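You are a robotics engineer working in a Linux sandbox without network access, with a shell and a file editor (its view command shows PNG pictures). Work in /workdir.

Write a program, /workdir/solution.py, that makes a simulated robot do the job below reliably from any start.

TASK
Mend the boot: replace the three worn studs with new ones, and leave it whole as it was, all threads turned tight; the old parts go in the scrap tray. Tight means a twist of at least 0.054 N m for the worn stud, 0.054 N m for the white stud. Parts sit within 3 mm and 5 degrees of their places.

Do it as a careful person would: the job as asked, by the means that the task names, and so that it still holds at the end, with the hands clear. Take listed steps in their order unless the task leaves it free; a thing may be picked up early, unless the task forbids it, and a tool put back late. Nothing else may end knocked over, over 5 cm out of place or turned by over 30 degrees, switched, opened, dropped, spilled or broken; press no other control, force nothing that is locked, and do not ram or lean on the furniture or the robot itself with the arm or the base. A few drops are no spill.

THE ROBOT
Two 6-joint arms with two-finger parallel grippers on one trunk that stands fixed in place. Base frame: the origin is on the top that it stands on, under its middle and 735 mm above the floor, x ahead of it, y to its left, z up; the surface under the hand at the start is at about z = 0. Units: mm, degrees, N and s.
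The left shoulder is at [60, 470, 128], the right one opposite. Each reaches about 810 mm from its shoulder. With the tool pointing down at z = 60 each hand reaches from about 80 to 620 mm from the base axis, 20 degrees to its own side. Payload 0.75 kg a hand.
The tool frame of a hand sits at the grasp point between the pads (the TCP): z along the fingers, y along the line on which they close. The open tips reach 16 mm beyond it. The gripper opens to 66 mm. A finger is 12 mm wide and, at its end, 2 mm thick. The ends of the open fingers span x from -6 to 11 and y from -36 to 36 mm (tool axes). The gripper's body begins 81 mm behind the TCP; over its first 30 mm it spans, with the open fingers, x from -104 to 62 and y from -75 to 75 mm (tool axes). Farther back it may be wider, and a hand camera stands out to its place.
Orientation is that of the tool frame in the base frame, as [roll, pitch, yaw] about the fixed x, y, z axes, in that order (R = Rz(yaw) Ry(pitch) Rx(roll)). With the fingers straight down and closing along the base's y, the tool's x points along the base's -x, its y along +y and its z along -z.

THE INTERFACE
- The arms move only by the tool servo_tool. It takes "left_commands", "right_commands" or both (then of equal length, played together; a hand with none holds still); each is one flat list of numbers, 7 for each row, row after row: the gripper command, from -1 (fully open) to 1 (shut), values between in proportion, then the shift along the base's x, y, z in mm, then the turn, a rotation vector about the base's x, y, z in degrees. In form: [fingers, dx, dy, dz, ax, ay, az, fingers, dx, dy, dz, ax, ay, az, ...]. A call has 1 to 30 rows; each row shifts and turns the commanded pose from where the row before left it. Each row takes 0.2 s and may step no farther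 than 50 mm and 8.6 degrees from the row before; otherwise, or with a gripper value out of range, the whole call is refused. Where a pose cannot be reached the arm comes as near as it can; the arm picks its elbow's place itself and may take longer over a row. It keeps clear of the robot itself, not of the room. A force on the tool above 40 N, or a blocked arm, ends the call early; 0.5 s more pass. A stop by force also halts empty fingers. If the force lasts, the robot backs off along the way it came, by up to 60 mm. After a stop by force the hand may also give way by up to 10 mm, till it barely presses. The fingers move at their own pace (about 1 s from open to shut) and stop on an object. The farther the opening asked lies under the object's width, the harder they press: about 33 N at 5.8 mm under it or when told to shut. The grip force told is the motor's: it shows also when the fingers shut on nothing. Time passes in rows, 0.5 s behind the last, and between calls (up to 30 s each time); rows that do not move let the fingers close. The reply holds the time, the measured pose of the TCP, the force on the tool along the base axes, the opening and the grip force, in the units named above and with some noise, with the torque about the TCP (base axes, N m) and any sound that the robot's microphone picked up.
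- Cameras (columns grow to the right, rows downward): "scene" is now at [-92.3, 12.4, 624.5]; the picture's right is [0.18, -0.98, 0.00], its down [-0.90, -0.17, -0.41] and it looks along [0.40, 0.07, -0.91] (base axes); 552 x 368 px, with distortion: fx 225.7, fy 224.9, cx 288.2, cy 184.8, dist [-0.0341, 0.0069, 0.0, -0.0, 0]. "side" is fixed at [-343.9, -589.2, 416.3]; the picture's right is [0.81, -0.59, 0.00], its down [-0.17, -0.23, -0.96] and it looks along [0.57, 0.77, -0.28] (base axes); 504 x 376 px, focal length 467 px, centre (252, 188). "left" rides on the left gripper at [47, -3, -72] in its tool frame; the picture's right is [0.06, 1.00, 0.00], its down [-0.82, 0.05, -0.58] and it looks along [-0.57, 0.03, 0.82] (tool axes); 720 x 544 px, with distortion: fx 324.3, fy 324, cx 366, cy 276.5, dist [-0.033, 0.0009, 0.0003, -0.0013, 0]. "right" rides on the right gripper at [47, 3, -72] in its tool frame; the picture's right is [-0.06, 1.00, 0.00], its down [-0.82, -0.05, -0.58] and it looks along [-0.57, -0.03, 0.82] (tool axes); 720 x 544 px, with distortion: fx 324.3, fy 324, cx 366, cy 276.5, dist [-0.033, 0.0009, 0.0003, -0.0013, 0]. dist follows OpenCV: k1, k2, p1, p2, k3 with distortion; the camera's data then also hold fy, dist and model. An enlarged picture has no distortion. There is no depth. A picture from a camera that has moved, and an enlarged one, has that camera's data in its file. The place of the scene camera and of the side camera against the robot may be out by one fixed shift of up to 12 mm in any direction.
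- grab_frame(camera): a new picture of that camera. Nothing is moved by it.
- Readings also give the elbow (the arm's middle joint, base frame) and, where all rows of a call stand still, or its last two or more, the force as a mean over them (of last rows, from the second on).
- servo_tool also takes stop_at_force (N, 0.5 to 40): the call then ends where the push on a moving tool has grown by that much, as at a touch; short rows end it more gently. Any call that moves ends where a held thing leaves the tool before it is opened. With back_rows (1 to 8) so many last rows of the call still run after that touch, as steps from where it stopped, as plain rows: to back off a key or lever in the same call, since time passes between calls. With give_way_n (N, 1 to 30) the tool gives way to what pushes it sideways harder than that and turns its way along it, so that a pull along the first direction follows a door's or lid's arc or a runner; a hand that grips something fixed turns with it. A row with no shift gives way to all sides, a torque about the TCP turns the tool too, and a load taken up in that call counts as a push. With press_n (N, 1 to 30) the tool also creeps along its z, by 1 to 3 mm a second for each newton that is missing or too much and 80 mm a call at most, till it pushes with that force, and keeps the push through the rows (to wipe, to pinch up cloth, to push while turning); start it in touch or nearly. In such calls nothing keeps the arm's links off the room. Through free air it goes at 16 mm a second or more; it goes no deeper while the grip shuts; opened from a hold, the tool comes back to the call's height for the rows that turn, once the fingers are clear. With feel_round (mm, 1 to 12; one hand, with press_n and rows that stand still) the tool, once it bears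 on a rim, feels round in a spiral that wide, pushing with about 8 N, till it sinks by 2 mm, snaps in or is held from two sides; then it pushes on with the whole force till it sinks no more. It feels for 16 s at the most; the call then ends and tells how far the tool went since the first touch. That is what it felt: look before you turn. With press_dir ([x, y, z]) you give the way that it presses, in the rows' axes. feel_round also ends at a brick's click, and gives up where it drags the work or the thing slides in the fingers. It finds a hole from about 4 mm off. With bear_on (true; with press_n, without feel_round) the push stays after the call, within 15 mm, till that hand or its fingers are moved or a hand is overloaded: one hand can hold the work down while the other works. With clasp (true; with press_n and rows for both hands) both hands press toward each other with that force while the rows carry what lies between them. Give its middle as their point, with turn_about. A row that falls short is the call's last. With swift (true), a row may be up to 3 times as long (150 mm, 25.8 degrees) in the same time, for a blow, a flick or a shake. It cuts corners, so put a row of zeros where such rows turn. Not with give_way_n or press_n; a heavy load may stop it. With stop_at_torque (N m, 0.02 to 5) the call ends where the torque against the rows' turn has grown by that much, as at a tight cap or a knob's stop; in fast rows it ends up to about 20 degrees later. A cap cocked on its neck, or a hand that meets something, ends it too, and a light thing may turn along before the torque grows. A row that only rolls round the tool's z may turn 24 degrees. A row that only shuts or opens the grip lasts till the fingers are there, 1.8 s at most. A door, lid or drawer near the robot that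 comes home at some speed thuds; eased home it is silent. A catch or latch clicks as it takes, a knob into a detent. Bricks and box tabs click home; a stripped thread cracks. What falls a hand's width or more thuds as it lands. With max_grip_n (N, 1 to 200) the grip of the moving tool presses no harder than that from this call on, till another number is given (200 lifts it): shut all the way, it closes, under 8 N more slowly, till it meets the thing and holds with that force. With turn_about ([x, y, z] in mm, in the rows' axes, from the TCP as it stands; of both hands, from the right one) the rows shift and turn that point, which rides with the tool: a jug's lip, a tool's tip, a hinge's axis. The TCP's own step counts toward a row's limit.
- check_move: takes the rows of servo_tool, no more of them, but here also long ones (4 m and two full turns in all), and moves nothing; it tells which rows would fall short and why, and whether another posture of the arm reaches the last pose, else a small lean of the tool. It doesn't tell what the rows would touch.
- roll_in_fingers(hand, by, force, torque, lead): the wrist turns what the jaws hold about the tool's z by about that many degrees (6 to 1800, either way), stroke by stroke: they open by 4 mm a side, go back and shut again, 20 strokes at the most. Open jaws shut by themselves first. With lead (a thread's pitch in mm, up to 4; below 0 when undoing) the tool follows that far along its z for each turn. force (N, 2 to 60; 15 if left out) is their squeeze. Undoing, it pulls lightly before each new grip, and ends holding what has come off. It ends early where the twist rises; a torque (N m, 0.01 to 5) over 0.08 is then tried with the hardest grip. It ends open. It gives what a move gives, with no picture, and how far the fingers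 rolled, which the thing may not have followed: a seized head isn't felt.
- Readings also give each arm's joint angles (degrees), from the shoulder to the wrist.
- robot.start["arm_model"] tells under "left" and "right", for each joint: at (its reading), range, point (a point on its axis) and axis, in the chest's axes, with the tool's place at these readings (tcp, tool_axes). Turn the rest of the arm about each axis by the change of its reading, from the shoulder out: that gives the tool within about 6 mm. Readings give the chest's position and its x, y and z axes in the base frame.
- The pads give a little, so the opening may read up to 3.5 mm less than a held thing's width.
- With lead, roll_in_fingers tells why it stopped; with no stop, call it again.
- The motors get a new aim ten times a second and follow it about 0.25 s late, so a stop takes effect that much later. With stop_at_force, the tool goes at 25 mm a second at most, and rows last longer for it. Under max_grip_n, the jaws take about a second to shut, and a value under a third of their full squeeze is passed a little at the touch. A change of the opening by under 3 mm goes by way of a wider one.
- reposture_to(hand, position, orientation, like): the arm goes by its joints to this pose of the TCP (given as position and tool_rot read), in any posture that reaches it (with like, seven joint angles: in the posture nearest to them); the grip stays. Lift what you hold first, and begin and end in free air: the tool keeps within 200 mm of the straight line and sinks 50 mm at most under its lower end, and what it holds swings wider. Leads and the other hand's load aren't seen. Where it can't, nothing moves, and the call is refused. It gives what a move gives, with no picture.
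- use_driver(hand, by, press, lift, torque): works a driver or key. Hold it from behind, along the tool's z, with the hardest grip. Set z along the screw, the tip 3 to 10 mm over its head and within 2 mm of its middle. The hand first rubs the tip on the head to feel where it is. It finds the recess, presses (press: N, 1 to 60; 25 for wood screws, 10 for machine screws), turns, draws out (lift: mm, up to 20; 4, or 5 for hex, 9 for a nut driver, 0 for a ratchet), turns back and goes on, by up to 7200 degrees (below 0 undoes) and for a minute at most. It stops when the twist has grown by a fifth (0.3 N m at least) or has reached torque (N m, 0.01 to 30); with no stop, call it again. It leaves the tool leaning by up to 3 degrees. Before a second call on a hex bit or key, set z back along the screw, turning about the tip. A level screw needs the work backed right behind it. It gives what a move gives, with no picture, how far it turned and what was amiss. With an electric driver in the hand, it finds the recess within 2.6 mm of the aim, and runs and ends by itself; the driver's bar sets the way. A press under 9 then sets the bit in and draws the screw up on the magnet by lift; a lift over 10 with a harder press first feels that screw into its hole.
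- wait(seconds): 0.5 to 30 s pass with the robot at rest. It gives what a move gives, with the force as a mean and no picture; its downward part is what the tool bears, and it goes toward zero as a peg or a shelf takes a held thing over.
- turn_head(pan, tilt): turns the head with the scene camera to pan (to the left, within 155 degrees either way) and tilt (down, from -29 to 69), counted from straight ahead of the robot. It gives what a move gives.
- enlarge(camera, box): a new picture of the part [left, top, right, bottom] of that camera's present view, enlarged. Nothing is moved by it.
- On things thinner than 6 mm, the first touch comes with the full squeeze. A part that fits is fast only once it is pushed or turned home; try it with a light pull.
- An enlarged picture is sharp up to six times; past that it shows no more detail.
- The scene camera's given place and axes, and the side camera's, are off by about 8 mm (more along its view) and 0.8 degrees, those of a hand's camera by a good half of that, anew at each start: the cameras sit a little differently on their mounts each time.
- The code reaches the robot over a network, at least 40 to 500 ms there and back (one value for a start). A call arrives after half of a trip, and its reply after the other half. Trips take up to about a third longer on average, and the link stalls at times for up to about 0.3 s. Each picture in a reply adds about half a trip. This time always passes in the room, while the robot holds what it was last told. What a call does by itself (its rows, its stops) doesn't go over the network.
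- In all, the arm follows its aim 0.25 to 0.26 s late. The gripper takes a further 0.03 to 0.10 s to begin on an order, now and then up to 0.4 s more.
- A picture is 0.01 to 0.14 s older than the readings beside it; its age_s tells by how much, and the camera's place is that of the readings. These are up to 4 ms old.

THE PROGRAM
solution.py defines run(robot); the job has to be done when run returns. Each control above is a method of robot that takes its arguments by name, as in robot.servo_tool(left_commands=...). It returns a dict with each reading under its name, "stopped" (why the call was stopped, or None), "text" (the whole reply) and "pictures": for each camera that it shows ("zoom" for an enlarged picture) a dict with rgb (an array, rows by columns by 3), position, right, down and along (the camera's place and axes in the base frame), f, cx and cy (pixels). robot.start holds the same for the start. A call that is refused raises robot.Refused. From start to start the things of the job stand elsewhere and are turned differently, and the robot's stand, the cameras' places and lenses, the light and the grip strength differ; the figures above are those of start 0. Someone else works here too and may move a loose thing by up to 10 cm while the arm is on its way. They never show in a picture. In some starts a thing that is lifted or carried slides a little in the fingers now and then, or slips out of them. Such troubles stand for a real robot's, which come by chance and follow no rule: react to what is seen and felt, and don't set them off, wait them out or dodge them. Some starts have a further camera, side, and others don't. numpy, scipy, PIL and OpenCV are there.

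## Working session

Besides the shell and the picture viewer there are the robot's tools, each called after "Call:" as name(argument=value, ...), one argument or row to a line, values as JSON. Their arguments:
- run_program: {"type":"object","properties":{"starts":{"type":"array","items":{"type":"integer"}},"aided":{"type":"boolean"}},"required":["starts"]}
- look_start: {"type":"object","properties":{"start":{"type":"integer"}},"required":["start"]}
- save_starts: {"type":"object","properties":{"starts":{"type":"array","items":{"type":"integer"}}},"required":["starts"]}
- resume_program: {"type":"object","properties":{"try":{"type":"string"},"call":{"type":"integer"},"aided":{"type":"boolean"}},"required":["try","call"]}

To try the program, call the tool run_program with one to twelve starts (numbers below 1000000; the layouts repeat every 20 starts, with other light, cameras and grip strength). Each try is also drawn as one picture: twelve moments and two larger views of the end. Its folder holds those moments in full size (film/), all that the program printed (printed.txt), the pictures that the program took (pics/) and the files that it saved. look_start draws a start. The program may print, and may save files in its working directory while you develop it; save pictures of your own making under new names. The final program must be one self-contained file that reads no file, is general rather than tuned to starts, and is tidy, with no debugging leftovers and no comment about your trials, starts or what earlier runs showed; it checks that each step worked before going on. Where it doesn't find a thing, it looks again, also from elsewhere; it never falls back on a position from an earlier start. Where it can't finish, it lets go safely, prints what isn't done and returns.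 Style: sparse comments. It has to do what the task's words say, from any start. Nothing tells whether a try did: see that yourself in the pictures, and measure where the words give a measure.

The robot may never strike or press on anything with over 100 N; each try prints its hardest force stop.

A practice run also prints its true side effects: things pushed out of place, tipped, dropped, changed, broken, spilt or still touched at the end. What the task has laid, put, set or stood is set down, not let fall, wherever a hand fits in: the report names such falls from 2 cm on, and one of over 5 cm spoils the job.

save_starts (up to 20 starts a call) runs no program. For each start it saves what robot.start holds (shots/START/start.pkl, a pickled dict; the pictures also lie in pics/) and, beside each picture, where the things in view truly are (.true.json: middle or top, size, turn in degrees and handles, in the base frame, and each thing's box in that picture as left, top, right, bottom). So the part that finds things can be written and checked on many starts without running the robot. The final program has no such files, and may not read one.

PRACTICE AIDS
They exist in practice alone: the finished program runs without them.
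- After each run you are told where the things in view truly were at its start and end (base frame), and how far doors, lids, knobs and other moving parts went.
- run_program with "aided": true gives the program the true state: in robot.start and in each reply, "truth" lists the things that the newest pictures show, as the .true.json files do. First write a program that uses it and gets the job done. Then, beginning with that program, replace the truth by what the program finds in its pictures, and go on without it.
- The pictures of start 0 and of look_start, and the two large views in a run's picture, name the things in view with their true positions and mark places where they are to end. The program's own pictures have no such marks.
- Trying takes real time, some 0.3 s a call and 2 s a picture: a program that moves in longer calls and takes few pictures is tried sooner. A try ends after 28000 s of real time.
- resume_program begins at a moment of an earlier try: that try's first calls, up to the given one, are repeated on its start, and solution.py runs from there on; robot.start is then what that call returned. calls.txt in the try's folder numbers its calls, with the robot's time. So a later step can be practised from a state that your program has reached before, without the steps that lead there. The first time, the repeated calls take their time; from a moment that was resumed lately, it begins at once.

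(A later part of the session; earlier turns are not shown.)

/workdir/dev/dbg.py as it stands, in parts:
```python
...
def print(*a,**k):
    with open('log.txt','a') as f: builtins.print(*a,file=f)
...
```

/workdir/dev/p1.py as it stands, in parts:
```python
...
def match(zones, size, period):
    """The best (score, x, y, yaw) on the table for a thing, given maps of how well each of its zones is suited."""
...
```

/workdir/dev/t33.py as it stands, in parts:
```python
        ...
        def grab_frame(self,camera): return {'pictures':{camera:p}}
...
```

```bash
cd /workdir/runs/029_start109; ls; ls pics | wc -l; ls pics | tail -80 | tr '\n' ' '; head -c 1500 calls.txt; cat printed.txt
```

```text
calls.txt
film
film.png
pics
printed.txt
solution.py
208
398_right.json 398_right.png 400_right.json 400_right.png 412_left.json 412_left.png 415_left.json 415_left.png 417_left.json 417_left.png 427_left.json 427_left.png 429_left.json 429_left.png 431_left.json 431_left.png 441_left.json 441_left.png 449_left.json 449_left.png 455_left.json 455_left.png 464_left.json 464_left.png 470_left.json 470_left.png 498_right.json 498_right.png 504_right.json 504_right.png 506_right.json 506_right.png 509_right.json 509_right.png 519_right.json 519_right.png 521_right.json 521_right.png 524_right.json 524_right.png 541_right.json 541_right.png 548_right.json 548_right.png 555_right.json 555_right.png 563_right.json 563_right.png 569_right.json 569_right.png 598_right.json 598_right.png 603_right.json 603_right.png 605_right.json 605_right.png 607_right.json 607_right.png 616_right.json 616_right.png 619_right.json 619_right.png 625_right.json 625_right.png 634_right.json 634_right.png 638_right.json 638_right.png 640_right.json 640_right.png 643_right.json 643_right.png 652_right.json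 652_right.png 660_right.json 660_right.png 673_right.json 673_right.png 690_right.json 690_right.png 1 0.8 s reposture_to
2 1.7 s servo_tool
3 5.5 s servo_tool
4 5.7 s grab_frame
5 6.8 s reposture_to
6 7.7 s servo_tool
7 9.3 s servo_tool
8 13.0 s servo_tool
9 13.1 s grab_frame
10 14.9 s servo_tool
11 16.2 s turn_head
12 16.3 s grab_frame
13 20.8 s servo_tool
14 22.9 s servo_tool
15 23.0 s grab_frame
16 26.3 s servo_tool
17 28.6 s servo_tool
18 28.7 s grab_frame
19 33.9 s servo_tool
20 38.0 s servo_tool
21 38.1 s grab_frame
22 42.1 s servo_tool
23 42.3 s grab_frame
24 44.6 s servo_tool
25 48.8 s servo_tool
26 50.3 s servo_tool
27 51.1 s reposture_to
28 51.3 s grab_frame
29 53.4 s servo_tool
30 54.9 s servo_tool
31 56.3 s servo_tool
32 56.5 s grab_frame
33 58.6 s servo_tool
34 58.8 s grab_frame
35 60.3 s servo_tool
36 63.7 s servo_tool
37 64.5 s servo_tool
38 65.6 s servo_tool
39 69.4 s servo_tool
40 70.9 s servo_tool
41 71.0 s grab_frame
42 72.8 s servo_tool
43 76.5 s servo_tool
44 77.3 s servo_tool
45 78.4 s servo_tool
46 82.0 s servo_tool
47 83.6 s servo_tool
48 83.7 s grab_frame
49 85.3 s servo_tool
50 86.7 s servo_tool
51 88.0 s servo_tool
52 91.6 s servo_tool
53 92.6 s servo_tool
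54 93.6 s servo_tool
55 97.4 s servo_tool
56 97.5 s grab_frame
57 99.0 s servo_tool
58 100.5 s servo_tool
59 104.3 s servo_tool
60 105.2 s servo_tool
61 106.2 s servo_tool
62 109.9 s servo_tool
63 110.1 s grab_frame
64 111.6 s servo_tool
65 113.1 s servo_tool
66 114.5 s servo_tool
67 116.2 s servo_tool
68 119.8 s servo_tool
69 120.7 s servo_tool
70 121.7 s servo_tool
71 125.4 s servo_tool
72 125Trouble: the boot is not where it was
Trouble: the boot is not where it was
Trouble: the right arm was stopped in row 4 (right hand): the force on the tool passed its limit at 40 N (the readings are from after the stop); the commanded pose is now the measured one
Done: three new studs are tight, the worn ones lie in the tray.
```

View /workdir/runs/029_start109/film.png

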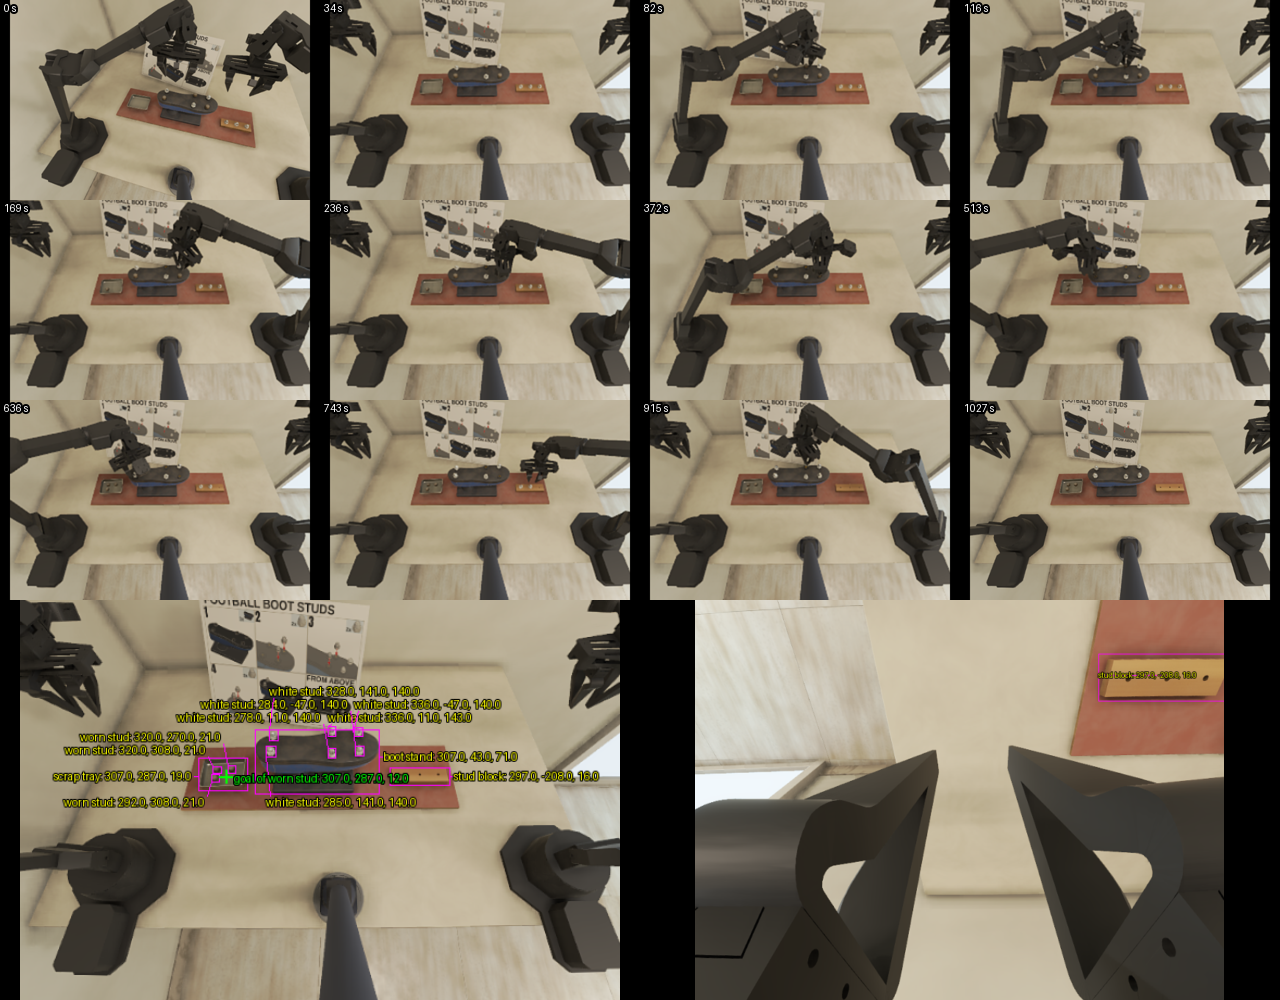

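```bash
cd /workdir; printf "import sys; sys.path.insert(0,'/workdir/dev')\nfrom p3 import *\n" > dev/stub.py; cp dev/stub.py solution.py; sed -n 500,640p runs/029_start109/calls.txt | awk '{printf "%s %s %s | ", $1,$2,substr($4,1,5)}'
```

```text
500 818.2 servo | 501 822.0 servo | 502 822.1 grab_ | 503 823.7 servo | 504 825.1 servo | 505 829.6 servo | 506 830.4 servo | 507 831.4 servo | 508 835.1 servo | 509 835.2 grab_ | 510 836.5 servo | 511 841.0 servo | 512 841.9 servo | 513 843.0 servo | 514 846.6 servo | 515 846.7 grab_ | 516 848.3 servo | 517 849.8 servo | 518 851.2 servo | 519 852.7 servo | 520 854.1 servo | 521 857.8 servo | 522 858.8 servo | 523 859.9 servo | 524 861.1 servo | 525 862.1 servo | 526 863.2 servo | 527 864.2 servo | 528 865.3 servo | 529 866.3 servo | 530 867.4 servo | 531 868.4 servo | 532 869.4 servo | 533 870.5 servo | 534 871.5 servo | 535 872.6 servo | 536 873.6 servo | 537 874.6 servo | 538 875.7 servo | 539 877.5 servo | 540 878.4 servo | 541 881.6 servo | 542 883.7 servo | 543 883.8 grab_ | 544 886.6 servo | 545 888.8 servo | 546 891.5 servo | 547 892.3 repos | 548 892.5 grab_ | 549 895.1 servo | 550 895.2 grab_ | 551 897.4 servo | 552 897.5 grab_ | 553 899.1 servo | 554 900.5 servo | 555 902.0 servo | 556 903.6 servo | 557 906.1 servo | 558 910.2 servo | 559 911.6 servo | 560 912.5 repos | 561 912.6 grab_ | 562 915.5 servo | 563 915.6 grab_ | 564 917.4 servo | 565 919.0 servo | 566 920.5 servo | 567 921.9 servo | 568 923.4 servo | 569 923.5 grab_ | 570 925.1 servo | 571 926.6 servo | 572 927.4 repos | 573 928.3 repos | 574 929.7 servo | 575 931.1 servo | 576 932.8 servo | 577 935.6 servo | 578 935.8 grab_ | 579 939.8 servo | 580 941.2 servo | 581 942.1 repos | 582 942.2 grab_ | 583 945.3 servo | 584 945.5 grab_ | 585 947.6 servo | 586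 949.1 servo | 587 949.2 grab_ | 588 950.8 servo | 589 952.2 servo | 590 953.5 servo | 591 954.3 servo | 592 955.4 servo | 593 957.8 servo | 594 959.5 servo | 595 960.9 servo | 596 961.1 grab_ | 597 962.8 servo | 598 972.5 servo | 599 973.3 servo | 600 974.4 servo | 601 977.2 servo | 602 979.3 servo | 603 979.4 grab_ | 604 981.0 servo | 605 982.4 servo | 606 983.9 servo | 607 985.5 servo | 608 987.0 servo | 609 988.4 servo | 610 989.9 servo | 611 993.1 servo | 612 994.0 servo | 613 995.0 servo | 614 998.8 servo | 615 1000.6 servo | 616 1000.7 grab_ | 617 1002.2 servo | 618 1003.6 servo | 619 1004.5 repos | 620 1005.5 servo | 621 1006.5 servo | 622 1007.6 servo | 623 1008.6 servo | 624 1009.7 servo | 625 1010.7 servo | 626 1011.8 servo | 627 1012.8 servo | 628 1013.9 servo | 629 1014.9 servo | 630 1015.9 servo | 631 1018.0 servo | 632 1021.4 servo | 633 1021.5 grab_ | 634 1026.9 servo | 
```

Call:
run_program(
  starts=[109,129,149,169,116,136],
  aided=true,
)

```text
start 109: the program ran to its end; ended at 978 s after 590 calls; force stops 0; side effects: none; picture: runs/030_start109/film.png
truly, at the start (base frame, mm): white stud middle [297.0, -161.0, 31.0], turned -90.0 degrees; white stud middle [336.0, -48.0, 140.0], turned -90.0 degrees; white stud middle [278.0, 10.0, 140.0], turned -90.0 degrees; white stud middle [297.0, -208.0, 31.0], turned -90.0 degrees; white stud middle [297.0, -255.0, 31.0], turned -90.0 degrees; white stud middle [328.0, 140.0, 140.0], turned -90.0 degrees; worn stud middle [284.0, -48.0, 137.0], turned -90.0 degrees; worn stud middle [336.0, 10.0, 137.0], turned -90.0 degrees; worn stud middle [285.0, 140.0, 137.0], turned -90.0 degrees; scrap tray top [307.0, 287.0, 12.0], turned -87.0 degrees; boot stand middle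 [307.0, 42.0, 71.0], turned -90.0 degrees; stud block middle [297.0, -208.0, 16.0], turned -90.0 degrees; red work board middle [307.0, 42.0, 4.0], turned -90.0 degrees; scrap tray middle [307.0, 287.0, 19.0], turned -87.0 degrees; stud leaflet middle [587.0, 139.0, 133.0], turned -101.0 degrees
truly, at the end (base frame, mm): white stud middle [335.0, 11.0, 140.0], turned -131.0 degrees; white stud middle [335.0, -47.0, 140.0], turned -90.0 degrees; white stud middle [277.0, 11.0, 140.0], turned -90.0 degrees; white stud middle [283.0, -47.0, 140.0], turned 174.0 degrees; white stud middle [284.0, 141.0, 140.0], turned 176.0 degrees; white stud middle [327.0, 141.0, 140.0], turned -90.0 degrees; worn stud middle [321.0, 294.0, 21.0], turned 173.0 degrees; worn stud middle [293.0, 308.0, 21.0], turned 111.0 degrees; worn stud middle [296.0, 267.0, 21.0], turned -164.0 degrees; scrap tray top [307.0, 287.0, 12.0], turned -87.0 degrees; scrap tray middle [307.0, 287.0, 19.0], turned -87.0 degrees; stud block middle [297.0, -208.0, 16.0], turned -90.0 degrees; boot stand middle [306.0, 43.0, 71.0], turned -90.0 degrees
Trouble: the right hand does not get to its place
Done: three new studs are tight, the worn ones lie in the tray.

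start 129: the program ran to its end; ended at 1032 s after 593 calls; force stops 0; side effects: none; picture: runs/030_start129/film.png
truly, at the start (base frame, mm): white stud middle [297.0, -161.0, 31.0], turned -90.0 degrees; white stud middle [336.0, -48.0, 140.0], turned -90.0 degrees; white stud middle [278.0, 10.0, 140.0], turned -90.0 degrees; white stud middle [297.0, -208.0, 31.0], turned -90.0 degrees; white stud middle [297.0, -255.0, 31.0], turned -90.0 degrees; white stud middle [328.0, 140.0, 140.0], turned -90.0 degrees; worn stud middle [284.0, -48.0, 137.0], turned -90.0 degrees; worn stud middle [336.0, 10.0, 137.0], turned -90.0 degrees; worn stud middle [285.0, 140.0, 137.0], turned -90.0 degrees; scrap tray top [307.0, 287.0, 12.0], turned -87.0 degrees; boot stand middle [307.0, 42.0, 71.0], turned -90.0 degrees; red work board middle [307.0, 42.0, 4.0], turned -90.0 degrees; stud block middle [297.0, -208.0, 16.0], turned -90.0 degrees; scrap tray middle [307.0, 287.0, 19.0], turned -87.0 degrees; stud leaflet middle [587.0, 139.0, 133.0], turned -101.0 degrees
truly, at the end (base frame, mm): white stud middle [335.0, 11.0, 140.0], turned -144.0 degrees; white stud middle [335.0, -47.0, 140.0], turned -90.0 degrees; white stud middle [277.0, 11.0, 140.0], turned -90.0 degrees; white stud middle [283.0, -47.0, 140.0], turned 173.0 degrees; white stud middle [285.0, 141.0, 140.0], turned -119.0 degrees; white stud middle [328.0, 141.0, 140.0], turned -90.0 degrees; worn stud middle [326.0, 283.0, 20.0], turned 153.0 degrees; worn stud middle [292.0, 307.0, 21.0], turned 112.0 degrees; worn stud middle [297.0, 267.0, 21.0], turned -165.0 degrees; scrap tray top [307.0, 287.0, 12.0], turned -87.0 degrees; scrap tray middle [307.0, 287.0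, 19.0], turned -87.0 degrees; stud block middle [297.0, -208.0, 16.0], turned -90.0 degrees; boot stand middle [306.0, 43.0, 71.0], turned -90.0 degrees
Done: three new studs are tight, the worn ones lie in the tray.

start 149: the program ran to its end; ended at 983 s after 619 calls; force stops 0; side effects: none; picture: runs/030_start149/film.png
truly, at the start (base frame, mm): white stud middle [297.0, -161.0, 31.0], turned -90.0 degrees; white stud middle [336.0, -48.0, 140.0], turned -90.0 degrees; white stud middle [278.0, 10.0, 140.0], turned -90.0 degrees; white stud middle [297.0, -208.0, 31.0], turned -90.0 degrees; white stud middle [297.0, -255.0, 31.0], turned -90.0 degrees; white stud middle [328.0, 140.0, 140.0], turned -90.0 degrees; worn stud middle [284.0, -48.0, 137.0], turned -90.0 degrees; worn stud middle [336.0, 10.0, 137.0], turned -90.0 degrees; worn stud middle [285.0, 140.0, 137.0], turned -90.0 degrees; scrap tray top [307.0, 287.0, 12.0], turned -87.0 degrees; boot stand middle [307.0, 42.0, 71.0], turned -90.0 degrees; red work board middle [307.0, 42.0, 4.0], turned -90.0 degrees; stud block middle [297.0, -208.0, 16.0], turned -90.0 degrees; scrap tray middle [307.0, 287.0, 19.0], turned -87.0 degrees; stud leaflet middle [587.0, 139.0, 133.0], turned -101.0 degrees
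truly, at the end (base frame, mm): white stud middle [336.0, 11.0, 140.0], turned -129.0 degrees; white stud middle [336.0, -47.0, 140.0], turned -90.0 degrees; white stud middle [278.0, 11.0, 140.0], turned -90.0 degrees; white stud middle [284.0, -47.0, 140.0], turned 158.0 degrees; white stud middle [285.0, 141.0, 140.0], turned -124.0 degrees; white stud middle [328.0, 141.0, 140.0], turned -90.0 degrees; worn stud middle [321.0, 273.0, 21.0], turned 159.0 degrees; worn stud middle [293.0, 309.0, 21.0], turned 111.0 degrees; worn stud middle [319.0, 297.0, 21.0], turned 113.0 degrees; scrap tray top [307.0, 287.0, 12.0], turned -87.0 degrees; scrap tray middle [307.0, 287.0, 19.0], turned -87.0 degrees; stud block middle [297.0, -208.0, 16.0], turned -90.0 degrees; boot stand middle [307.0, 43.0, 71.0], turned -90.0 degrees
Done: three new studs are tight, the worn ones lie in the tray.

start 169: the program ran to its end; ended at 1055 s after 674 calls; force stops 0; side effects: none; picture: runs/030_start169/film.png
truly, at the start (base frame, mm): white stud middle [297.0, -161.0, 31.0], turned -90.0 degrees; white stud middle [336.0, -48.0, 140.0], turned -90.0 degrees; white stud middle [278.0, 10.0, 140.0], turned -90.0 degrees; white stud middle [297.0, -208.0, 31.0], turned -90.0 degrees; white stud middle [297.0, -255.0, 31.0], turned -90.0 degrees; white stud middle [328.0, 140.0, 140.0], turned -90.0 degrees; worn stud middle [284.0, -48.0, 137.0], turned -90.0 degrees; worn stud middle [336.0, 10.0, 137.0], turned -90.0 degrees; worn stud middle [285.0, 140.0, 137.0], turned -90.0 degrees; scrap tray top [307.0, 287.0, 12.0], turned -87.0 degrees; boot stand middle [307.0, 42.0, 71.0], turned -90.0 degrees; stud block middle [297.0, -208.0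, 16.0], turned -90.0 degrees; red work board middle [307.0, 42.0, 4.0], turned -90.0 degrees; scrap tray middle [307.0, 287.0, 19.0], turned -87.0 degrees; stud leaflet middle [587.0, 139.0, 133.0], turned -101.0 degrees
truly, at the end (base frame, mm): white stud middle [336.0, 11.0, 140.0], turned -172.0 degrees; white stud middle [337.0, -47.0, 140.0], turned -90.0 degrees; white stud middle [278.0, 11.0, 140.0], turned -90.0 degrees; white stud middle [285.0, -47.0, 140.0], turned 174.0 degrees; white stud middle [285.0, 141.0, 140.0], turned 176.0 degrees; white stud middle [328.0, 141.0, 140.0], turned -90.0 degrees; worn stud middle [324.0, 295.0, 20.0], turned 171.0 degrees; worn stud middle [294.0, 306.0, 21.0], turned 111.0 degrees; worn stud middle [301.0, 271.0, 20.0], turned -156.0 degrees; scrap tray top [307.0, 287.0, 12.0], turned -87.0 degrees; scrap tray middle [307.0, 287.0, 19.0], turned -87.0 degrees; stud block middle [297.0, -208.0, 16.0], turned -90.0 degrees; boot stand middle [307.0, 43.0, 71.0], turned -90.0 degrees
Trouble: the left hand does not get to its place
Trouble: the boot is not where it was
Trouble: the boot is not where it was
Done: three new studs are tight, the worn ones lie in the tray.

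start 116: the program ran to its end; ended at 995 s after 594 calls; force stops 0; side effects: none; picture: runs/030_start116/film.png
truly, at the start (base frame, mm): white stud middle [297.0, -211.0, 31.0], turned -90.0 degrees; white stud middle [336.0, -98.0, 140.0], turned -90.0 degrees; white stud middle [278.0, -40.0, 140.0], turned -90.0 degrees; white stud middle [297.0, -258.0, 31.0], turned -90.0 degrees; white stud middle [297.0, -305.0, 31.0], turned -90.0 degrees; white stud middle [328.0, 90.0, 140.0], turned -90.0 degrees; worn stud middle [284.0, -98.0, 137.0], turned -90.0 degrees; worn stud middle [336.0, -40.0, 137.0], turned -90.0 degrees; worn stud middle [285.0, 90.0, 137.0], turned -90.0 degrees; scrap tray top [307.0, 237.0, 12.0], turned -87.0 degrees; boot stand middle [307.0, -8.0, 71.0], turned -90.0 degrees; stud block middle [297.0, -258.0, 16.0], turned -90.0 degrees; red work board middle [307.0, -8.0, 4.0], turned -90.0 degrees; scrap tray middle [307.0, 237.0, 19.0], turned -87.0 degrees; stud leaflet middle [572.0, 79.0, 133.0], turned -91.0 degrees
truly, at the end (base frame, mm): white stud middle [335.0, -40.0, 140.0], turned -123.0 degrees; white stud middle [335.0, -98.0, 140.0], turned -90.0 degrees; white stud middle [277.0, -40.0, 140.0], turned -90.0 degrees; white stud middle [283.0, -98.0, 140.0], turned -179.0 degrees; white stud middle [285.0, 90.0, 140.0], turned 104.0 degrees; white stud middle [328.0, 90.0, 140.0], turned -90.0 degrees; worn stud middle [324.0, 224.0, 20.0], turned 164.0 degrees; worn stud middle [296.0, 262.0, 20.0], turned 165.0 degrees; worn stud middle [294.0, 226.0, 21.0], turned -166.0 degrees; scrap tray top [307.0, 237.0, 12.0], turned -87.0 degrees; stud block middle [297.0, -258.0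, 16.0], turned -90.0 degrees; scrap tray middle [307.0, 237.0, 19.0], turned -87.0 degrees
Done: three new studs are tight, the worn ones lie in the tray.

start 136: the program ran to its end; ended at 1021 s after 616 calls; force stops 0; side effects: none; picture: runs/030_start136/film.png
truly, at the start (base frame, mm): white stud middle [297.0, -211.0, 31.0], turned -90.0 degrees; white stud middle [336.0, -98.0, 140.0], turned -90.0 degrees; white stud middle [278.0, -40.0, 140.0], turned -90.0 degrees; white stud middle [297.0, -258.0, 31.0], turned -90.0 degrees; white stud middle [297.0, -305.0, 31.0], turned -90.0 degrees; white stud middle [328.0, 90.0, 140.0], turned -90.0 degrees; worn stud middle [284.0, -98.0, 137.0], turned -90.0 degrees; worn stud middle [336.0, -40.0, 137.0], turned -90.0 degrees; worn stud middle [285.0, 90.0, 137.0], turned -90.0 degrees; scrap tray top [307.0, 237.0, 12.0], turned -87.0 degrees; boot stand middle [307.0, -8.0, 71.0], turned -90.0 degrees; stud block middle [297.0, -258.0, 16.0], turned -90.0 degrees; red work board middle [307.0, -8.0, 4.0], turned -90.0 degrees; scrap tray middle [307.0, 237.0, 19.0], turned -87.0 degrees; stud leaflet middle [572.0, 80.0, 133.0], turned -91.0 degrees
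truly, at the end (base frame, mm): white stud middle [336.0, -38.0, 140.0], turned -123.0 degrees; white stud middle [337.0, -96.0, 140.0], turned -89.0 degrees; white stud middle [278.0, -39.0, 140.0], turned -89.0 degrees; white stud middle [284.0, 91.0, 140.0], turned 101.0 degrees; white stud middle [285.0, -97.0, 140.0], turned 117.0 degrees; white stud middle [327.0, 92.0, 140.0], turned -89.0 degrees; worn stud middle [323.0, 226.0, 20.0], turned 162.0 degrees; worn stud middle [304.0, 267.0, 20.0], turned 164.0 degrees; worn stud middle [293.0, 240.0, 21.0], turned 107.0 degrees; scrap tray top [307.0, 237.0, 12.0], turned -87.0 degrees; stud block middle [297.0, -258.0, 16.0], turned -90.0 degrees; scrap tray middle [307.0, 237.0, 19.0], turned -87.0 degrees
Trouble: the left arm was stopped in row 3 (left hand): the held thing left the tool; the commanded pose is now the measured one
Done: three new studs are tight, the worn ones lie in the tray.
```

```bash
cd /workdir/runs; python3 - <<'E'
import cv2,numpy as np,glob
fs=sorted(glob.glob('029_start109/pics/*_right.png'))[-14:-2]
print([f.split('/')[-1] for f in fs])
ims=[]
for f in fs:
    im=cv2.imread(f)[60:400,170:560].copy(); cv2.putText(im,f.split('/')[-1][:3],(5,20),0,.7,(0,255,255),2); ims.append(im)
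cv2.imwrite('/workdir/pics/a.png',np.vstack([np.hstack(ims[i:i+4]) for i in (0,4,8)]))
E
grep -n -E "unsettled|STOP|>|refused|KIND.*(new|worn|None) ->" 030_start1{09,69,36}/log.txt | grep -v "look\|unknown" | cut -c1-260
```

```text
['603_right.png', '605_right.png', '607_right.png', '616_right.png', '619_right.png', '625_right.png', '634_right.png', '638_right.png', '640_right.png', '643_right.png', '652_right.png', '660_right.png']
030_start109/log.txt:657:   unsettled [-0.05  0.4  -5.25 -0.98  0.74  0.05] [[-0.2  -2.13 -0.48 -0.1  -0.21 -0.09]
030_start109/log.txt:659:      attempt:490 > work:466 > advance:424 > tighten:329 > regrip:237 > close_on:192 > settle:326
030_start169/log.txt:102:   unsettled [ 0.01 -0.5  -3.25 -0.25  0.48 -0.43] [[-0.13 -1.85 -0.7  -0.02 -0.39 -0.37]
030_start169/log.txt:104:      attempt:490 > work:466 > advance:420 > take_out:406 > unscrew:261 > regrip:237 > close_on:192 > settle:326
030_start169/log.txt:245:      attempt:490 > work:466 > advance:420 > take_out:406 > unscrew:261 > regrip:237 > close_on:191 > watch:152
030_start169/log.txt:293:      attempt:490 > work:466 > advance:420 > take_out:406 > unscrew:261 > regrip:237 > close_on:191 > watch:152
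030_start136/log.txt:128:   STOP stopped in row 3 (left hand): the held thing left the tool; the commanded pose is now the measured one
030_start136/log.txt:129:      attempt:490 > work:466 > advance:420 > take_out:406 > unscrew:264 > lifts_freely:283 > push:276 > move:236
```

View /workdir/pics/a.png

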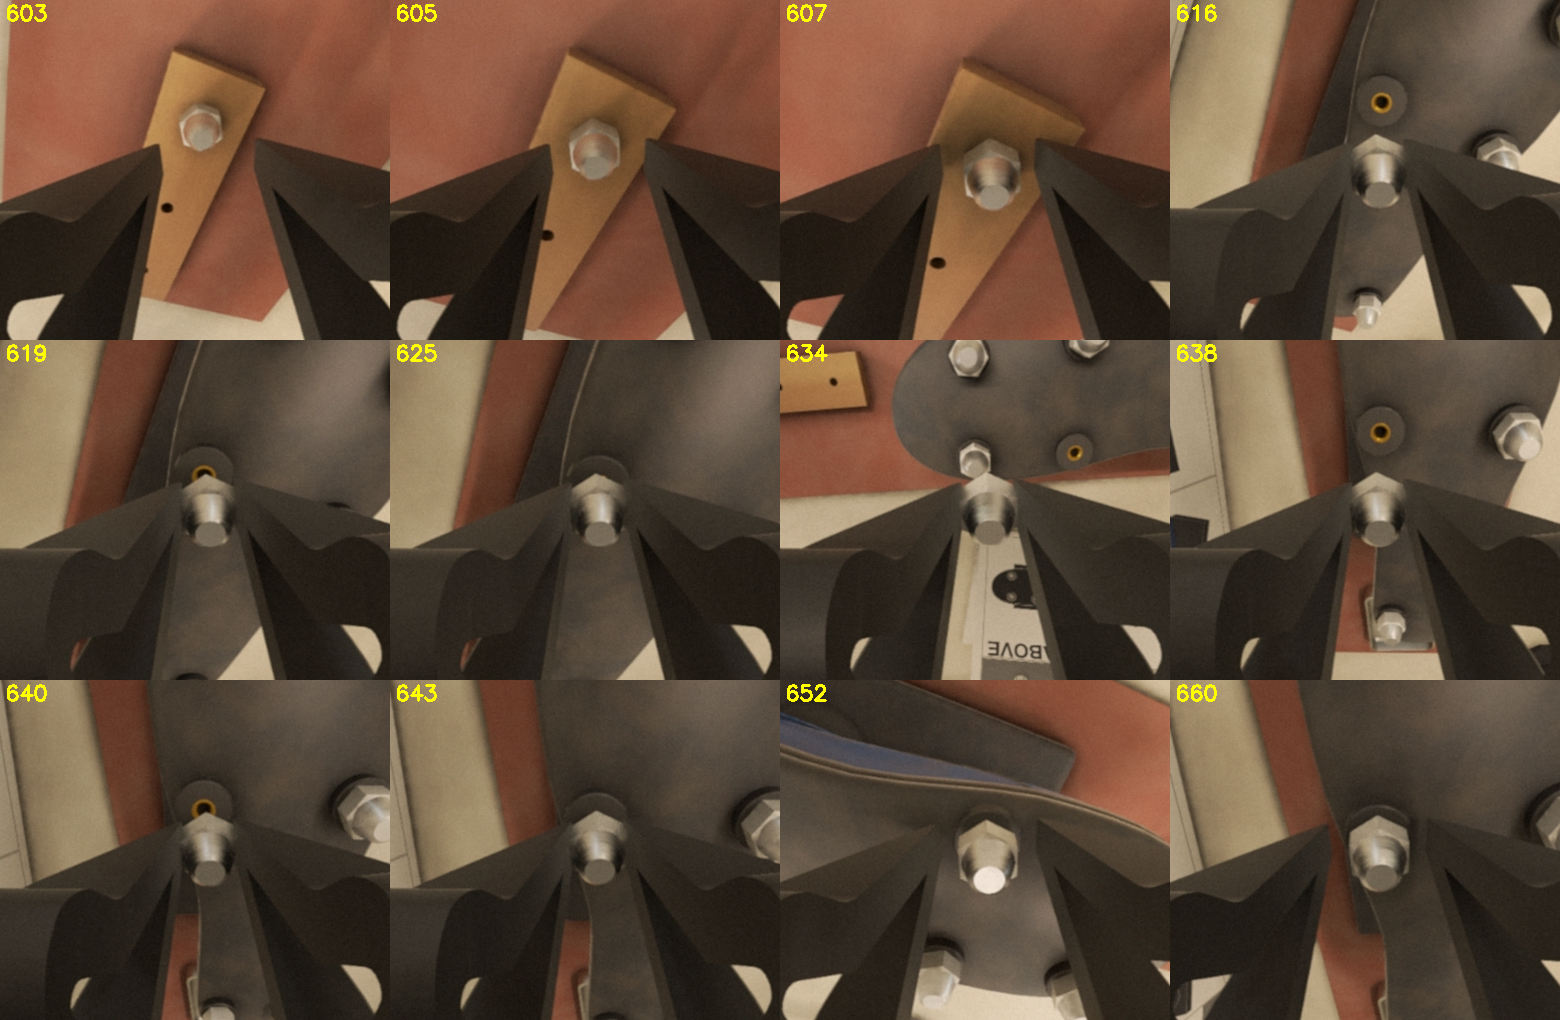

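```bash
cd /workdir; cat > solution.py <<'E'
import sys; sys.path.insert(0,'/workdir/dev')
from p3 import *
def run(robot):
    print(robot.start['text'])
    for t in robot.start.get('truth',[]):
        if 'white' in t['name']: print(t)
    r=robot.grab_frame(camera='right')
    for t in r.get('truth',[]):
        if 'white' in t['name']: print(t)
E
sed -n 640,700p runs/030_start109/log.txt | cut -c1-230
```

```text
      try 0 [-0.63  0.32 -0.02] want [ 0.34  3.18 -5.94 -0.7   4.8  -0.19] got [ 0.29  2.86 -5.94 -0.7   4.88 -0.2 ] lag [-2.01 -0.52 -0.54 -0.22 -0.12  0.03] q [42.68 38.67]
      try 1 [-0.23  0.62 -3.12] want [ 0.    0.33  0.    0.15 -0.07  0.  ] got [-0.01  0.25  0.45  0.1  -0.3  -0.01] lag [-2.01 -0.36 -0.54 -0.22 -0.12  0.01] q [45.54 32.73]
   settled 2 [-0.03  0.42  1.58  0.07 -0.17  0.04]
look right boot [-0.68 -0.49 -0.37  0.24 -0.34  0.02] 0.66 -> [ 0.24 -0.68 -1.05] [-1.05 -2.69 -2.6 ]
      pic 75
      try 0 [0.65 0.9  1.95] want [ 0.   -0.2   0.    0.   -0.34  0.  ] got [ 0.    0.01 -0.67 -0.02 -0.    0.01] lag [-2.01 -0.34 -0.79 -0.47 -0.06  0.03] q [45.8  33.18]
      try 1 [-0.25 -0.5  -1.45] want [0.   0.15 0.   0.   0.18 0.  ] got [ 0.02  0.7  -0.17 -0.14  0.46  0.  ] lag [-2.08 -0.34 -0.35 -0.03 -0.23  0.03] q [45.8 32.5]
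      try 2 [-0.05  0.4   4.45] want [ 0.   -0.46  0.    0.07 -0.14  0.  ] got [-0.02 -0.15  0.45  0.04 -0.44 -0.03] lag [-2.08 -0.68 -0.3   0.02 -0.23 -0.09] q [46.5  32.33]
      try 3 [-0.25  0.1   5.35] want [ 0.   -0.55  0.    0.08  0.    0.  ] got [-0.   -0.3   0.47 -0.06 -0.47 -0.04] lag [-2.23 -0.68 -0.56 -0.24 -0.14 -0.05] q [46.36 32.78]
      try 4 [-0.65 -0.1   4.85] want [ 0.   -0.5   0.    0.15  0.06  0.  ] got [ 0.01 -0.6  -0.64  0.16  0.47  0.07] lag [-2.33 -0.68 -0.83 -0.51  0.14  0.23] q [46.06 33.24]
      try 5 [ 0.05 -0.1  -4.25] want [0.   0.44 0.   0.   0.08 0.  ] got [-0.01  0.3  -0.71  0.03  0.87 -0.06] lag [-2.3  -0.68 -0.43 -0.11  0.03  0.12] q [45.45 32.61]
      try 6 [ 0.65  0.9  -5.05] want [ 0.    0.53  0.    0.   -0.24  0.  ] got [ 0.02  0.17  0.46 -0.04 -0.28  0.1 ] lag [-2.3  -0.64  0.05  0.36 -0.24 -0.15] q [45.75 31.9 ]
      try 7 [ 0.75  0.9  -1.05] want [ 0.    0.    0.   -0.06 -0.33  0.  ] got [-0.03 -0.03 -0.31 -0.06  0.03 -0.03] lag [-2.3  -0.45 -0.22  0.09 -0.23 -0.14] q [45.92 32.36]
      try 8 [ 0.05  0.6  -2.95] want [ 0.    0.31  0.    0.08 -0.11  0.  ] got [ 0.05  0.72  0.19  0.07 -0.15  0.05] lag [-2.29 -0.44 -0.07  0.24 -0.42 -0.14] q [45.89 32.05]
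      try 9 [ 0.45 -0.1   4.95] want [ 0.   -0.52  0.   -0.13 -0.1   0.  ] got [-0.07 -0.1   0.49 -0.28 -0.47 -0.05] lag [-2.29 -0.67 -0.13  0.19 -0.41 -0.14] q [46.61 32.23]
      try 10 [-1.15  0.4   6.55] want [ 0.   -0.67  0.    0.35  0.    0.  ] got [ 0.02 -1.29  0.13  0.23 -0.1  -0.03] lag [-2.52 -0.67 -0.42 -0.1  -0.22 -0.13] q [46.51 32.72]
      try 11 [-0.05  0.4  -5.25] want [0.   0.55 0.   0.07 0.   0.  ] got [0.01 0.37 0.07 0.15 0.04 0.04] lag [-2.13 -0.67 -0.46 -0.14 -0.19 -0.1 ] q [45.22 32.85]
   unsettled [-0.05  0.4  -5.25 -0.98  0.74  0.05] [[-0.2  -2.13 -0.48 -0.1  -0.21 -0.09]
 [ 0.11 -0.62 -0.16  0.23 -0.12 -0.  ]]
      attempt:490 > work:466 > advance:424 > tighten:329 > regrip:237 > close_on:192 > settle:326
      at 876.6 [336.04   6.22 154.65] [('white', [335.0, 11.0, 143.0], -63.0, 0), ('white', [335.0, -47.0, 140.0], -90.0, 0), ('white', [277.0, 11.0, 140.0], -90.0, 0), ('white', [283.0, -47.0, 140.0], 174.0, 0), ('white', [284.0,
checkpoint 17 time 876.6
look right boot [ 0.31 -0.26  0.6   0.07  0.31 -0.55] 0.99 -> [ 0.55 -0.94 -0.45] [-1.01 -2.37 -3.14]
      pic 76
   colour [-23. -90.] new [0.66 0.69 0.67] [0.76 0.81 0.88] 0.92
   colour [ 29. -90.] new [0.61 0.66 0.66] [0.44 0.47 0.46] 0.88
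   colour [-29. -32.] unknown [0.71 0.75 0.75] [0.7  0.74 0.72] 1.01
   KIND boot [-29. -32.   0.] unknown -> new
   colour [ 29. -32.] new [0.69 0.75 0.76] [0.59 0.65 0.68] 1.07
   colour [21.5 98. ] new [0.71 0.79 0.83] [0.74 0.8  0.83] 1.36

== step None [('new', True), ('new', True), ('new', True), ('new', False), ('new', True), ('new', True)]
look left boot [-3.23 -0.57 -0.14 -1.59  0.16  1.99] 0.84 -> [ 3.03 -2.78  0.62] [ 2.8  -2.54  1.86]
      pic 77
   colour [ 29. -32.] new [0.59 0.62 0.62] [0.68 0.73 0.75] 0.93
      try 0 [  0.63   0.44 -17.12] want [ 0.33 -0.53  4.22 -1.15 -3.16 -2.28] got [ 0.22 -0.84  4.85 -1.11 -3.52 -2.31] lag [-2.18 -0.31 -0.93  0.06 -0.05  0.08] q [39.65 37.68]
   settled 1 [-0.37 -0.96  0.38  0.06 -0.02 -0.09]
look left boot [ 0.33 -0.11  0.89 -0.09 -0.27 -0.36] 0.71 -> [ 3.35 -2.89  1.51] [ 2.7  -2.81  1.51]
      pic 78
      try 0 [ -0.7   -0.86 -18.51] want [ 0.07 -0.3   4.1   0.1  -3.52  0.09] got [ 0.06 -0.31  4.33  0.1  -3.69  0.01] lag [-2.04 -0.31 -0.93 -0.34  0.06  0.15] q [38.81 42.53]
   settled 1 [ 0.   -0.16  1.09 -0.04 -0.02  0.06]
look left boot [-0.21 -0.42 -0.15  0.   -0.13 -0.32] 0.65 -> [ 3.14 -3.31  1.36] [ 2.69 -2.95  1.19]
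      pic 79
      try 0 [0.21 0.26 1.24] want [ 0.   -0.14  0.   -0.09  0.    0.  ] got [-0.04 -0.03  0.17  0.06 -0.22 -0.05] lag [-2.04 -0.31 -0.93 -0.42  0.09  0.18] q [38.5  46.86]
      try 1 [-0.09  0.36  1.84] want [ 0.   -0.2   0.    0.    0.08  0.  ] got [ 0.03  0.02 -0.32 -0.08  0.24  0.04] lag [-2.07 -0.31 -0.98 -0.47  0.16  0.25] q [38.47 47.03]
   settled 2 [-0.19  0.46  0.34  0.08  0.21  0.37]
closed 15.4 17.2 [-0.09  0.36  0.24  0.08  0.21  0.37] 27.8 3.18 [('white', [335.0, 11.0, 143.0], -63.0, 0)]
stroke -295 2.36 15.4 -0.01 [0.79 0.11 2.46] 910.7 [('white', [335.0, 11.0, 142.0], 3.0, 0)]
stroke 299 2.36 29.4 0.04 [0.38 0.12 5.46] 916.4 [('white', [335.0, 11.0, 142.0], 3.0, 0)]
      try 0 [-0.33 -0.14 -2.16] want [0.   0.23 0.   0.1  0.   0.  ] got [ 0.01  0.29 -0.07  0.15  0.11 -0.08] lag [-2.14 -0.31 -0.82 -0.32  0.14  0.23] q [38.38 46.41]
   settled 1 [ 0.27  0.16  0.14 -0.09 -0.06  0.71]
look left boot [ 0.07 -0.01 -0.03  0.12 -0.02  0.09] 0.7 -> [ 3.21 -3.31  1.33] [ 2.81 -2.97  1.28]
      pic 80
   settled 0 [ 0.2   0.17  0.17 -0.21 -0.05  0.62]
closed 15.4 17.8 [-0.2   0.47 -0.03 -0.11  0.06  0.61] -27.48 2.36 [('white', [335.0, 11.0, 142.0], 3.0, 0)]
stroke -299 1.53 15.4 0.06 [ 0.79 -0.13  2.63] 923.8 [('white', [335.0, 11.0, 142.0], 63.0, 0)]
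stroke 300 1.53 29.4 -0.03 [ 0.9  -0.63  3.93] 929.5 [('white', [335.0, 11.0, 142.0], 63.0, 0)]
   settled 0 [-0.9   0.67 -0.63 -0.12  0.05  0.43]
look left boot [-0.38  0.44  0.05  0.06  0.02  0.01] 0.69 -> [ 2.83 -2.87  1.37] [ 2.88 -2.95  1.29]
      pic 81
   settled 0 [-0.52  0.22 -0.67 -0.18  0.03  0.42]
```

Call:
resume_program(
  try="029_start109",
  call=630,
  aided=true,
)

```text
start 109: the program ran to its end; ended at 1016 s after 1 calls; force stops 1, the hardest at 40 N; side effects: boot last is still touched; picture: runs/031_start109/film.png
truly, at the start (base frame, mm): white stud middle [297.0, -161.0, 31.0], turned -90.0 degrees; white stud middle [336.0, -48.0, 140.0], turned -90.0 degrees; white stud middle [278.0, 10.0, 140.0], turned -90.0 degrees; white stud middle [297.0, -208.0, 31.0], turned -90.0 degrees; white stud middle [297.0, -255.0, 31.0], turned -90.0 degrees; white stud middle [328.0, 140.0, 140.0], turned -90.0 degrees; worn stud middle [284.0, -48.0, 137.0], turned -90.0 degrees; worn stud middle [336.0, 10.0, 137.0], turned -90.0 degrees; worn stud middle [285.0, 140.0, 137.0], turned -90.0 degrees; scrap tray top [307.0, 287.0, 12.0], turned -87.0 degrees; boot stand middle [307.0, 42.0, 71.0], turned -90.0 degrees; stud block middle [297.0, -208.0, 16.0], turned -90.0 degrees; red work board middle [307.0, 42.0, 4.0], turned -90.0 degrees; scrap tray middle [307.0, 287.0, 19.0], turned -87.0 degrees; stud leaflet middle [587.0, 139.0, 133.0], turned -101.0 degrees
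truly, at the end (base frame, mm): white stud middle [336.0, 11.0, 143.0], turned -30.0 degrees; white stud middle [336.0, -47.0, 140.0], turned -90.0 degrees; white stud middle [278.0, 11.0, 140.0], turned -90.0 degrees; white stud middle [284.0, -47.0, 140.0], turned 174.0 degrees; white stud middle [285.0, 141.0, 140.0], turned 176.0 degrees; white stud middle [328.0, 141.0, 140.0], turned -90.0 degrees; worn stud middle [320.0, 308.0, 21.0], turned 175.0 degrees; worn stud middle [292.0, 308.0, 21.0], turned 111.0 degrees; worn stud middle [320.0, 270.0, 21.0], turned -161.0 degrees; scrap tray top [307.0, 287.0, 12.0], turned -87.0 degrees; boot stand middle [307.0, 43.0, 71.0], turned -90.0 degrees; red work board middle [307.0, 43.0, 4.0], turned -90.0 degrees; stud block middle [297.0, -208.0, 16.0], turned -90.0 degrees; stud leaflet middle [587.0, 139.0, 133.0], turned -101.0 degrees; scrap tray middle [307.0, 287.0, 19.0], turned -87.0 degrees
t_tool_rot: [-175.5, -2.1, 179.7]
left_wrist_force: [0.4, 0.4, -0.1]
left_mean force: [0.08, -0.49, 0.04]
left_torque: [-0.03, -0.01, -0.01]
left_grip_width: 29.4
left_grip_force: 0.0
left_joint angles: [2.9, -22.3, 0.0, 106.0, 4.6, 98.3, 3.2]
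left_elbow: [1.0, 473.0, 428.2]
right_position: [336.6, 12.4, 150.8]
right_tool_rot: [-178.3, -0.8, 1.5]
right_wrist_force: [0.9, 2.3, 19.7]
right_mean force: [-2.29, -3.1, 18.31]
right_torque: [-0.42, 0.01, 0.02]
right_grip_width: 28.2
right_grip_force: 0.1
right_joint angles: [60.1, 45.0, 0.0, 35.0, 0.2, 98.1, -121.4]
right_elbow: [187.0, -250.0, 297.9]
right joints allow a turn about the tool's z of: [290.0, -50.0]
chest position: [0.1, 0.0, 128.0]
chest axes: [[1.0, 0.0, 0.0002], [0.0, 1.0, 0.0], [-0.0002, 0.0, 1.0]]
head pan, tilt: [0.0, 61.9]
stops so far: 1, the hardest at 40 N
{'name': 'white stud', 'centre': [336.0, 11.0, 143.0], 'size': [16.0, 19.0, 23.0], 'yaw': -30.0, 'tilt': 0, 'foot_top_z': [132.0, 155.0]}
{'name': 'white stud', 'centre': [336.0, -47.0, 140.0], 'size': [16.0, 19.0, 23.0], 'yaw': -90.0, 'tilt': 0, 'foot_top_z': [129.0, 152.0]}
{'name': 'white stud', 'centre': [278.0, 11.0, 140.0], 'size': [16.0, 19.0, 23.0], 'yaw': -90.0, 'tilt': 0, 'foot_top_z': [129.0, 152.0]}
{'name': 'white stud', 'centre': [284.0, -47.0, 140.0], 'size': [16.0, 19.0, 23.0], 'yaw': 174.0, 'tilt': 0, 'foot_top_z': [129.0, 152.0]}
{'name': 'white stud', 'centre': [285.0, 141.0, 140.0], 'size': [16.0, 19.0, 23.0], 'yaw': 176.0, 'tilt': 0, 'foot_top_z': [129.0, 152.0]}
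{'name': 'white stud', 'centre': [328.0, 141.0, 140.0], 'size': [16.0, 19.0, 23.0], 'yaw': -90.0, 'tilt': 0, 'foot_top_z': [129.0, 152.0]}
{'name': 'white stud', 'centre': [336.0, 11.0, 143.0], 'size': [16.0, 19.0, 23.0], 'yaw': -30.0, 'tilt': 0, 'foot_top_z': [132.0, 155.0]}
{'name': 'white stud', 'centre': [336.0, -47.0, 140.0], 'size': [16.0, 19.0, 23.0], 'yaw': -90.0, 'tilt': 0, 'foot_top_z': [129.0, 152.0]}
{'name': 'white stud', 'centre': [278.0, 11.0, 140.0], 'size': [16.0, 19.0, 23.0], 'yaw': -90.0, 'tilt': 0, 'foot_top_z': [129.0, 152.0]}
{'name': 'white stud', 'centre': [284.0, -47.0, 140.0], 'size': [16.0, 19.0, 23.0], 'yaw': 174.0, 'tilt': 0, 'foot_top_z': [129.0, 152.0]}
{'name': 'white stud', 'centre': [285.0, 141.0, 140.0], 'size': [16.0, 19.0, 23.0], 'yaw': 176.0, 'tilt': 0, 'foot_top_z': [129.0, 152.0]}
{'name': 'white stud', 'centre': [328.0, 141.0, 140.0], 'size': [16.0, 19.0, 23.0], 'yaw': -90.0, 'tilt': 0, 'foot_top_z': [129.0, 152.0]}
```

```bash
cd /workdir/runs; python3 - <<'E'
import re,glob
for f in sorted(glob.glob('030_*/log.txt'))+sorted(glob.glob('028_*/log.txt')):
    seq=[];out=[]
    for l in open(f):
        m=re.match(r'stroke (-?\d+) ([\d.]+) ([\d.]+) (-?[\d.]+) \[(.*?)\] [\d.]+ \[(.*)\]',l)
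        if m and -4<=int(m[1])<=0:
            y=re.findall(r'\], (-?[\d.]+), ',m[6]); seq.append((int(m[1]),float(m[2]),float(m[4]),m[5].split()[2],y[0] if y else ''))
        elif l.startswith('== step') and seq:
            print(f[4:12],len(seq),'rise',seq[0][1],'z',seq[-1][3],' '.join(f'{s[2]:.2f}({s[4][:-2]})' for s in seq[-8:])); seq=[]
E
```

```text
start109 17 rise 0.12 z 2.16 0.10(-167) 0.12(-170) 0.14(-173) 0.10(-176) 0.14(-179) 0.13(179) 0.23(176) 0.18(176)
start109 16 rise 0.12 z 2.28 0.05(-168) 0.12(-171) 0.11(-174) 0.09(-177) 0.10(-179) 0.13(177) 0.14(175) 0.26(174)
start109 17 rise 0.12 z 1.7 0.11(-114) 0.09(-117) 0.11(-120) 0.08(-122) 0.17(-125) 0.10(-127) 0.10(-130) 0.24(-131)
start116 15 rise 0.12 z 2.72 0.10(122) 0.09(120) 0.07(117) 0.12(114) 0.12(111) 0.13(108) 0.16(105) 0.17(105)
start116 17 rise 0.12 z 2.73 0.05(-164) 0.11(-168) 0.07(-170) 0.11(-173) 0.08(-176) 0.10(-179) 0.21(-179) 0.29(-179)
start116 17 rise 0.12 z 3.21 0.07(-108) 0.11(-111) 0.11(-114) 0.12(-117) 0.13(-120) 0.09(-122) 0.23(-123) 0.25(-123)
start129 15 rise 0.12 z 3.08 0.07(-101) 0.08(-104) 0.09(-107) 0.08(-109) 0.07(-113) 0.08(-116) 0.14(-118) 0.16(-119)
start129 17 rise 0.12 z 2.5 0.09(-170) 0.07(-173) 0.06(-176) 0.12(-178) 0.10(179) 0.11(176) 0.15(173) 0.24(173)
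start129 21 rise 0.12 z 4.31 0.03(-127) 0.04(-130) 0.09(-132) 0.10(-135) 0.12(-138) 0.13(-141) 0.12(-144) 0.24(-144)
start136 17 rise 0.12 z 2.8 0.06(118) 0.09(115) 0.11(113) 0.07(110) 0.06(107) 0.11(104) 0.14(101) 0.16(101)
start136 18 rise 0.12 z 3.21 0.06(132) 0.11(129) 0.08(126) 0.14(123) 0.14(120) 0.10(117) 0.20(117) 0.30(117)
start136 17 rise 0.12 z 3.07 0.08(-107) 0.08(-110) 0.11(-113) 0.11(-116) 0.13(-119) 0.09(-122) 0.14(-123) 0.26(-123)
start149 16 rise 0.12 z 2.18 0.04(-105) 0.11(-108) 0.11(-111) 0.13(-114) 0.13(-117) 0.14(-119) 0.15(-122) 0.18(-124)
start149 22 rise 0.12 z 2.37 0.08(174) 0.09(171) 0.12(168) 0.11(166) 0.13(163) 0.12(160) 0.13(158) 0.24(158)
start149 16 rise 0.12 z 3.38 0.06(-112) 0.08(-114) 0.12(-117) 0.08(-120) 0.12(-123) 0.13(-126) 0.12(-128) 0.25(-129)
start169 17 rise 0.12 z 3.46 0.10(-166) 0.10(-170) 0.10(-173) 0.06(-175) 0.05(-179) 0.13(179) 0.17(176) 0.27(176)
start169 16 rise 0.12 z 1.91 0.07(-169) 0.10(-172) 0.14(-175) 0.11(-178) 0.13(179) 0.10(176) 0.15(173) 0.27(173)
start169 22 rise 0.12 z 3.28 0.08(-155) 0.09(-158) 0.08(-161) 0.12(-163) 0.09(-166) 0.08(-169) 0.13(-172) 0.28(-172)
```

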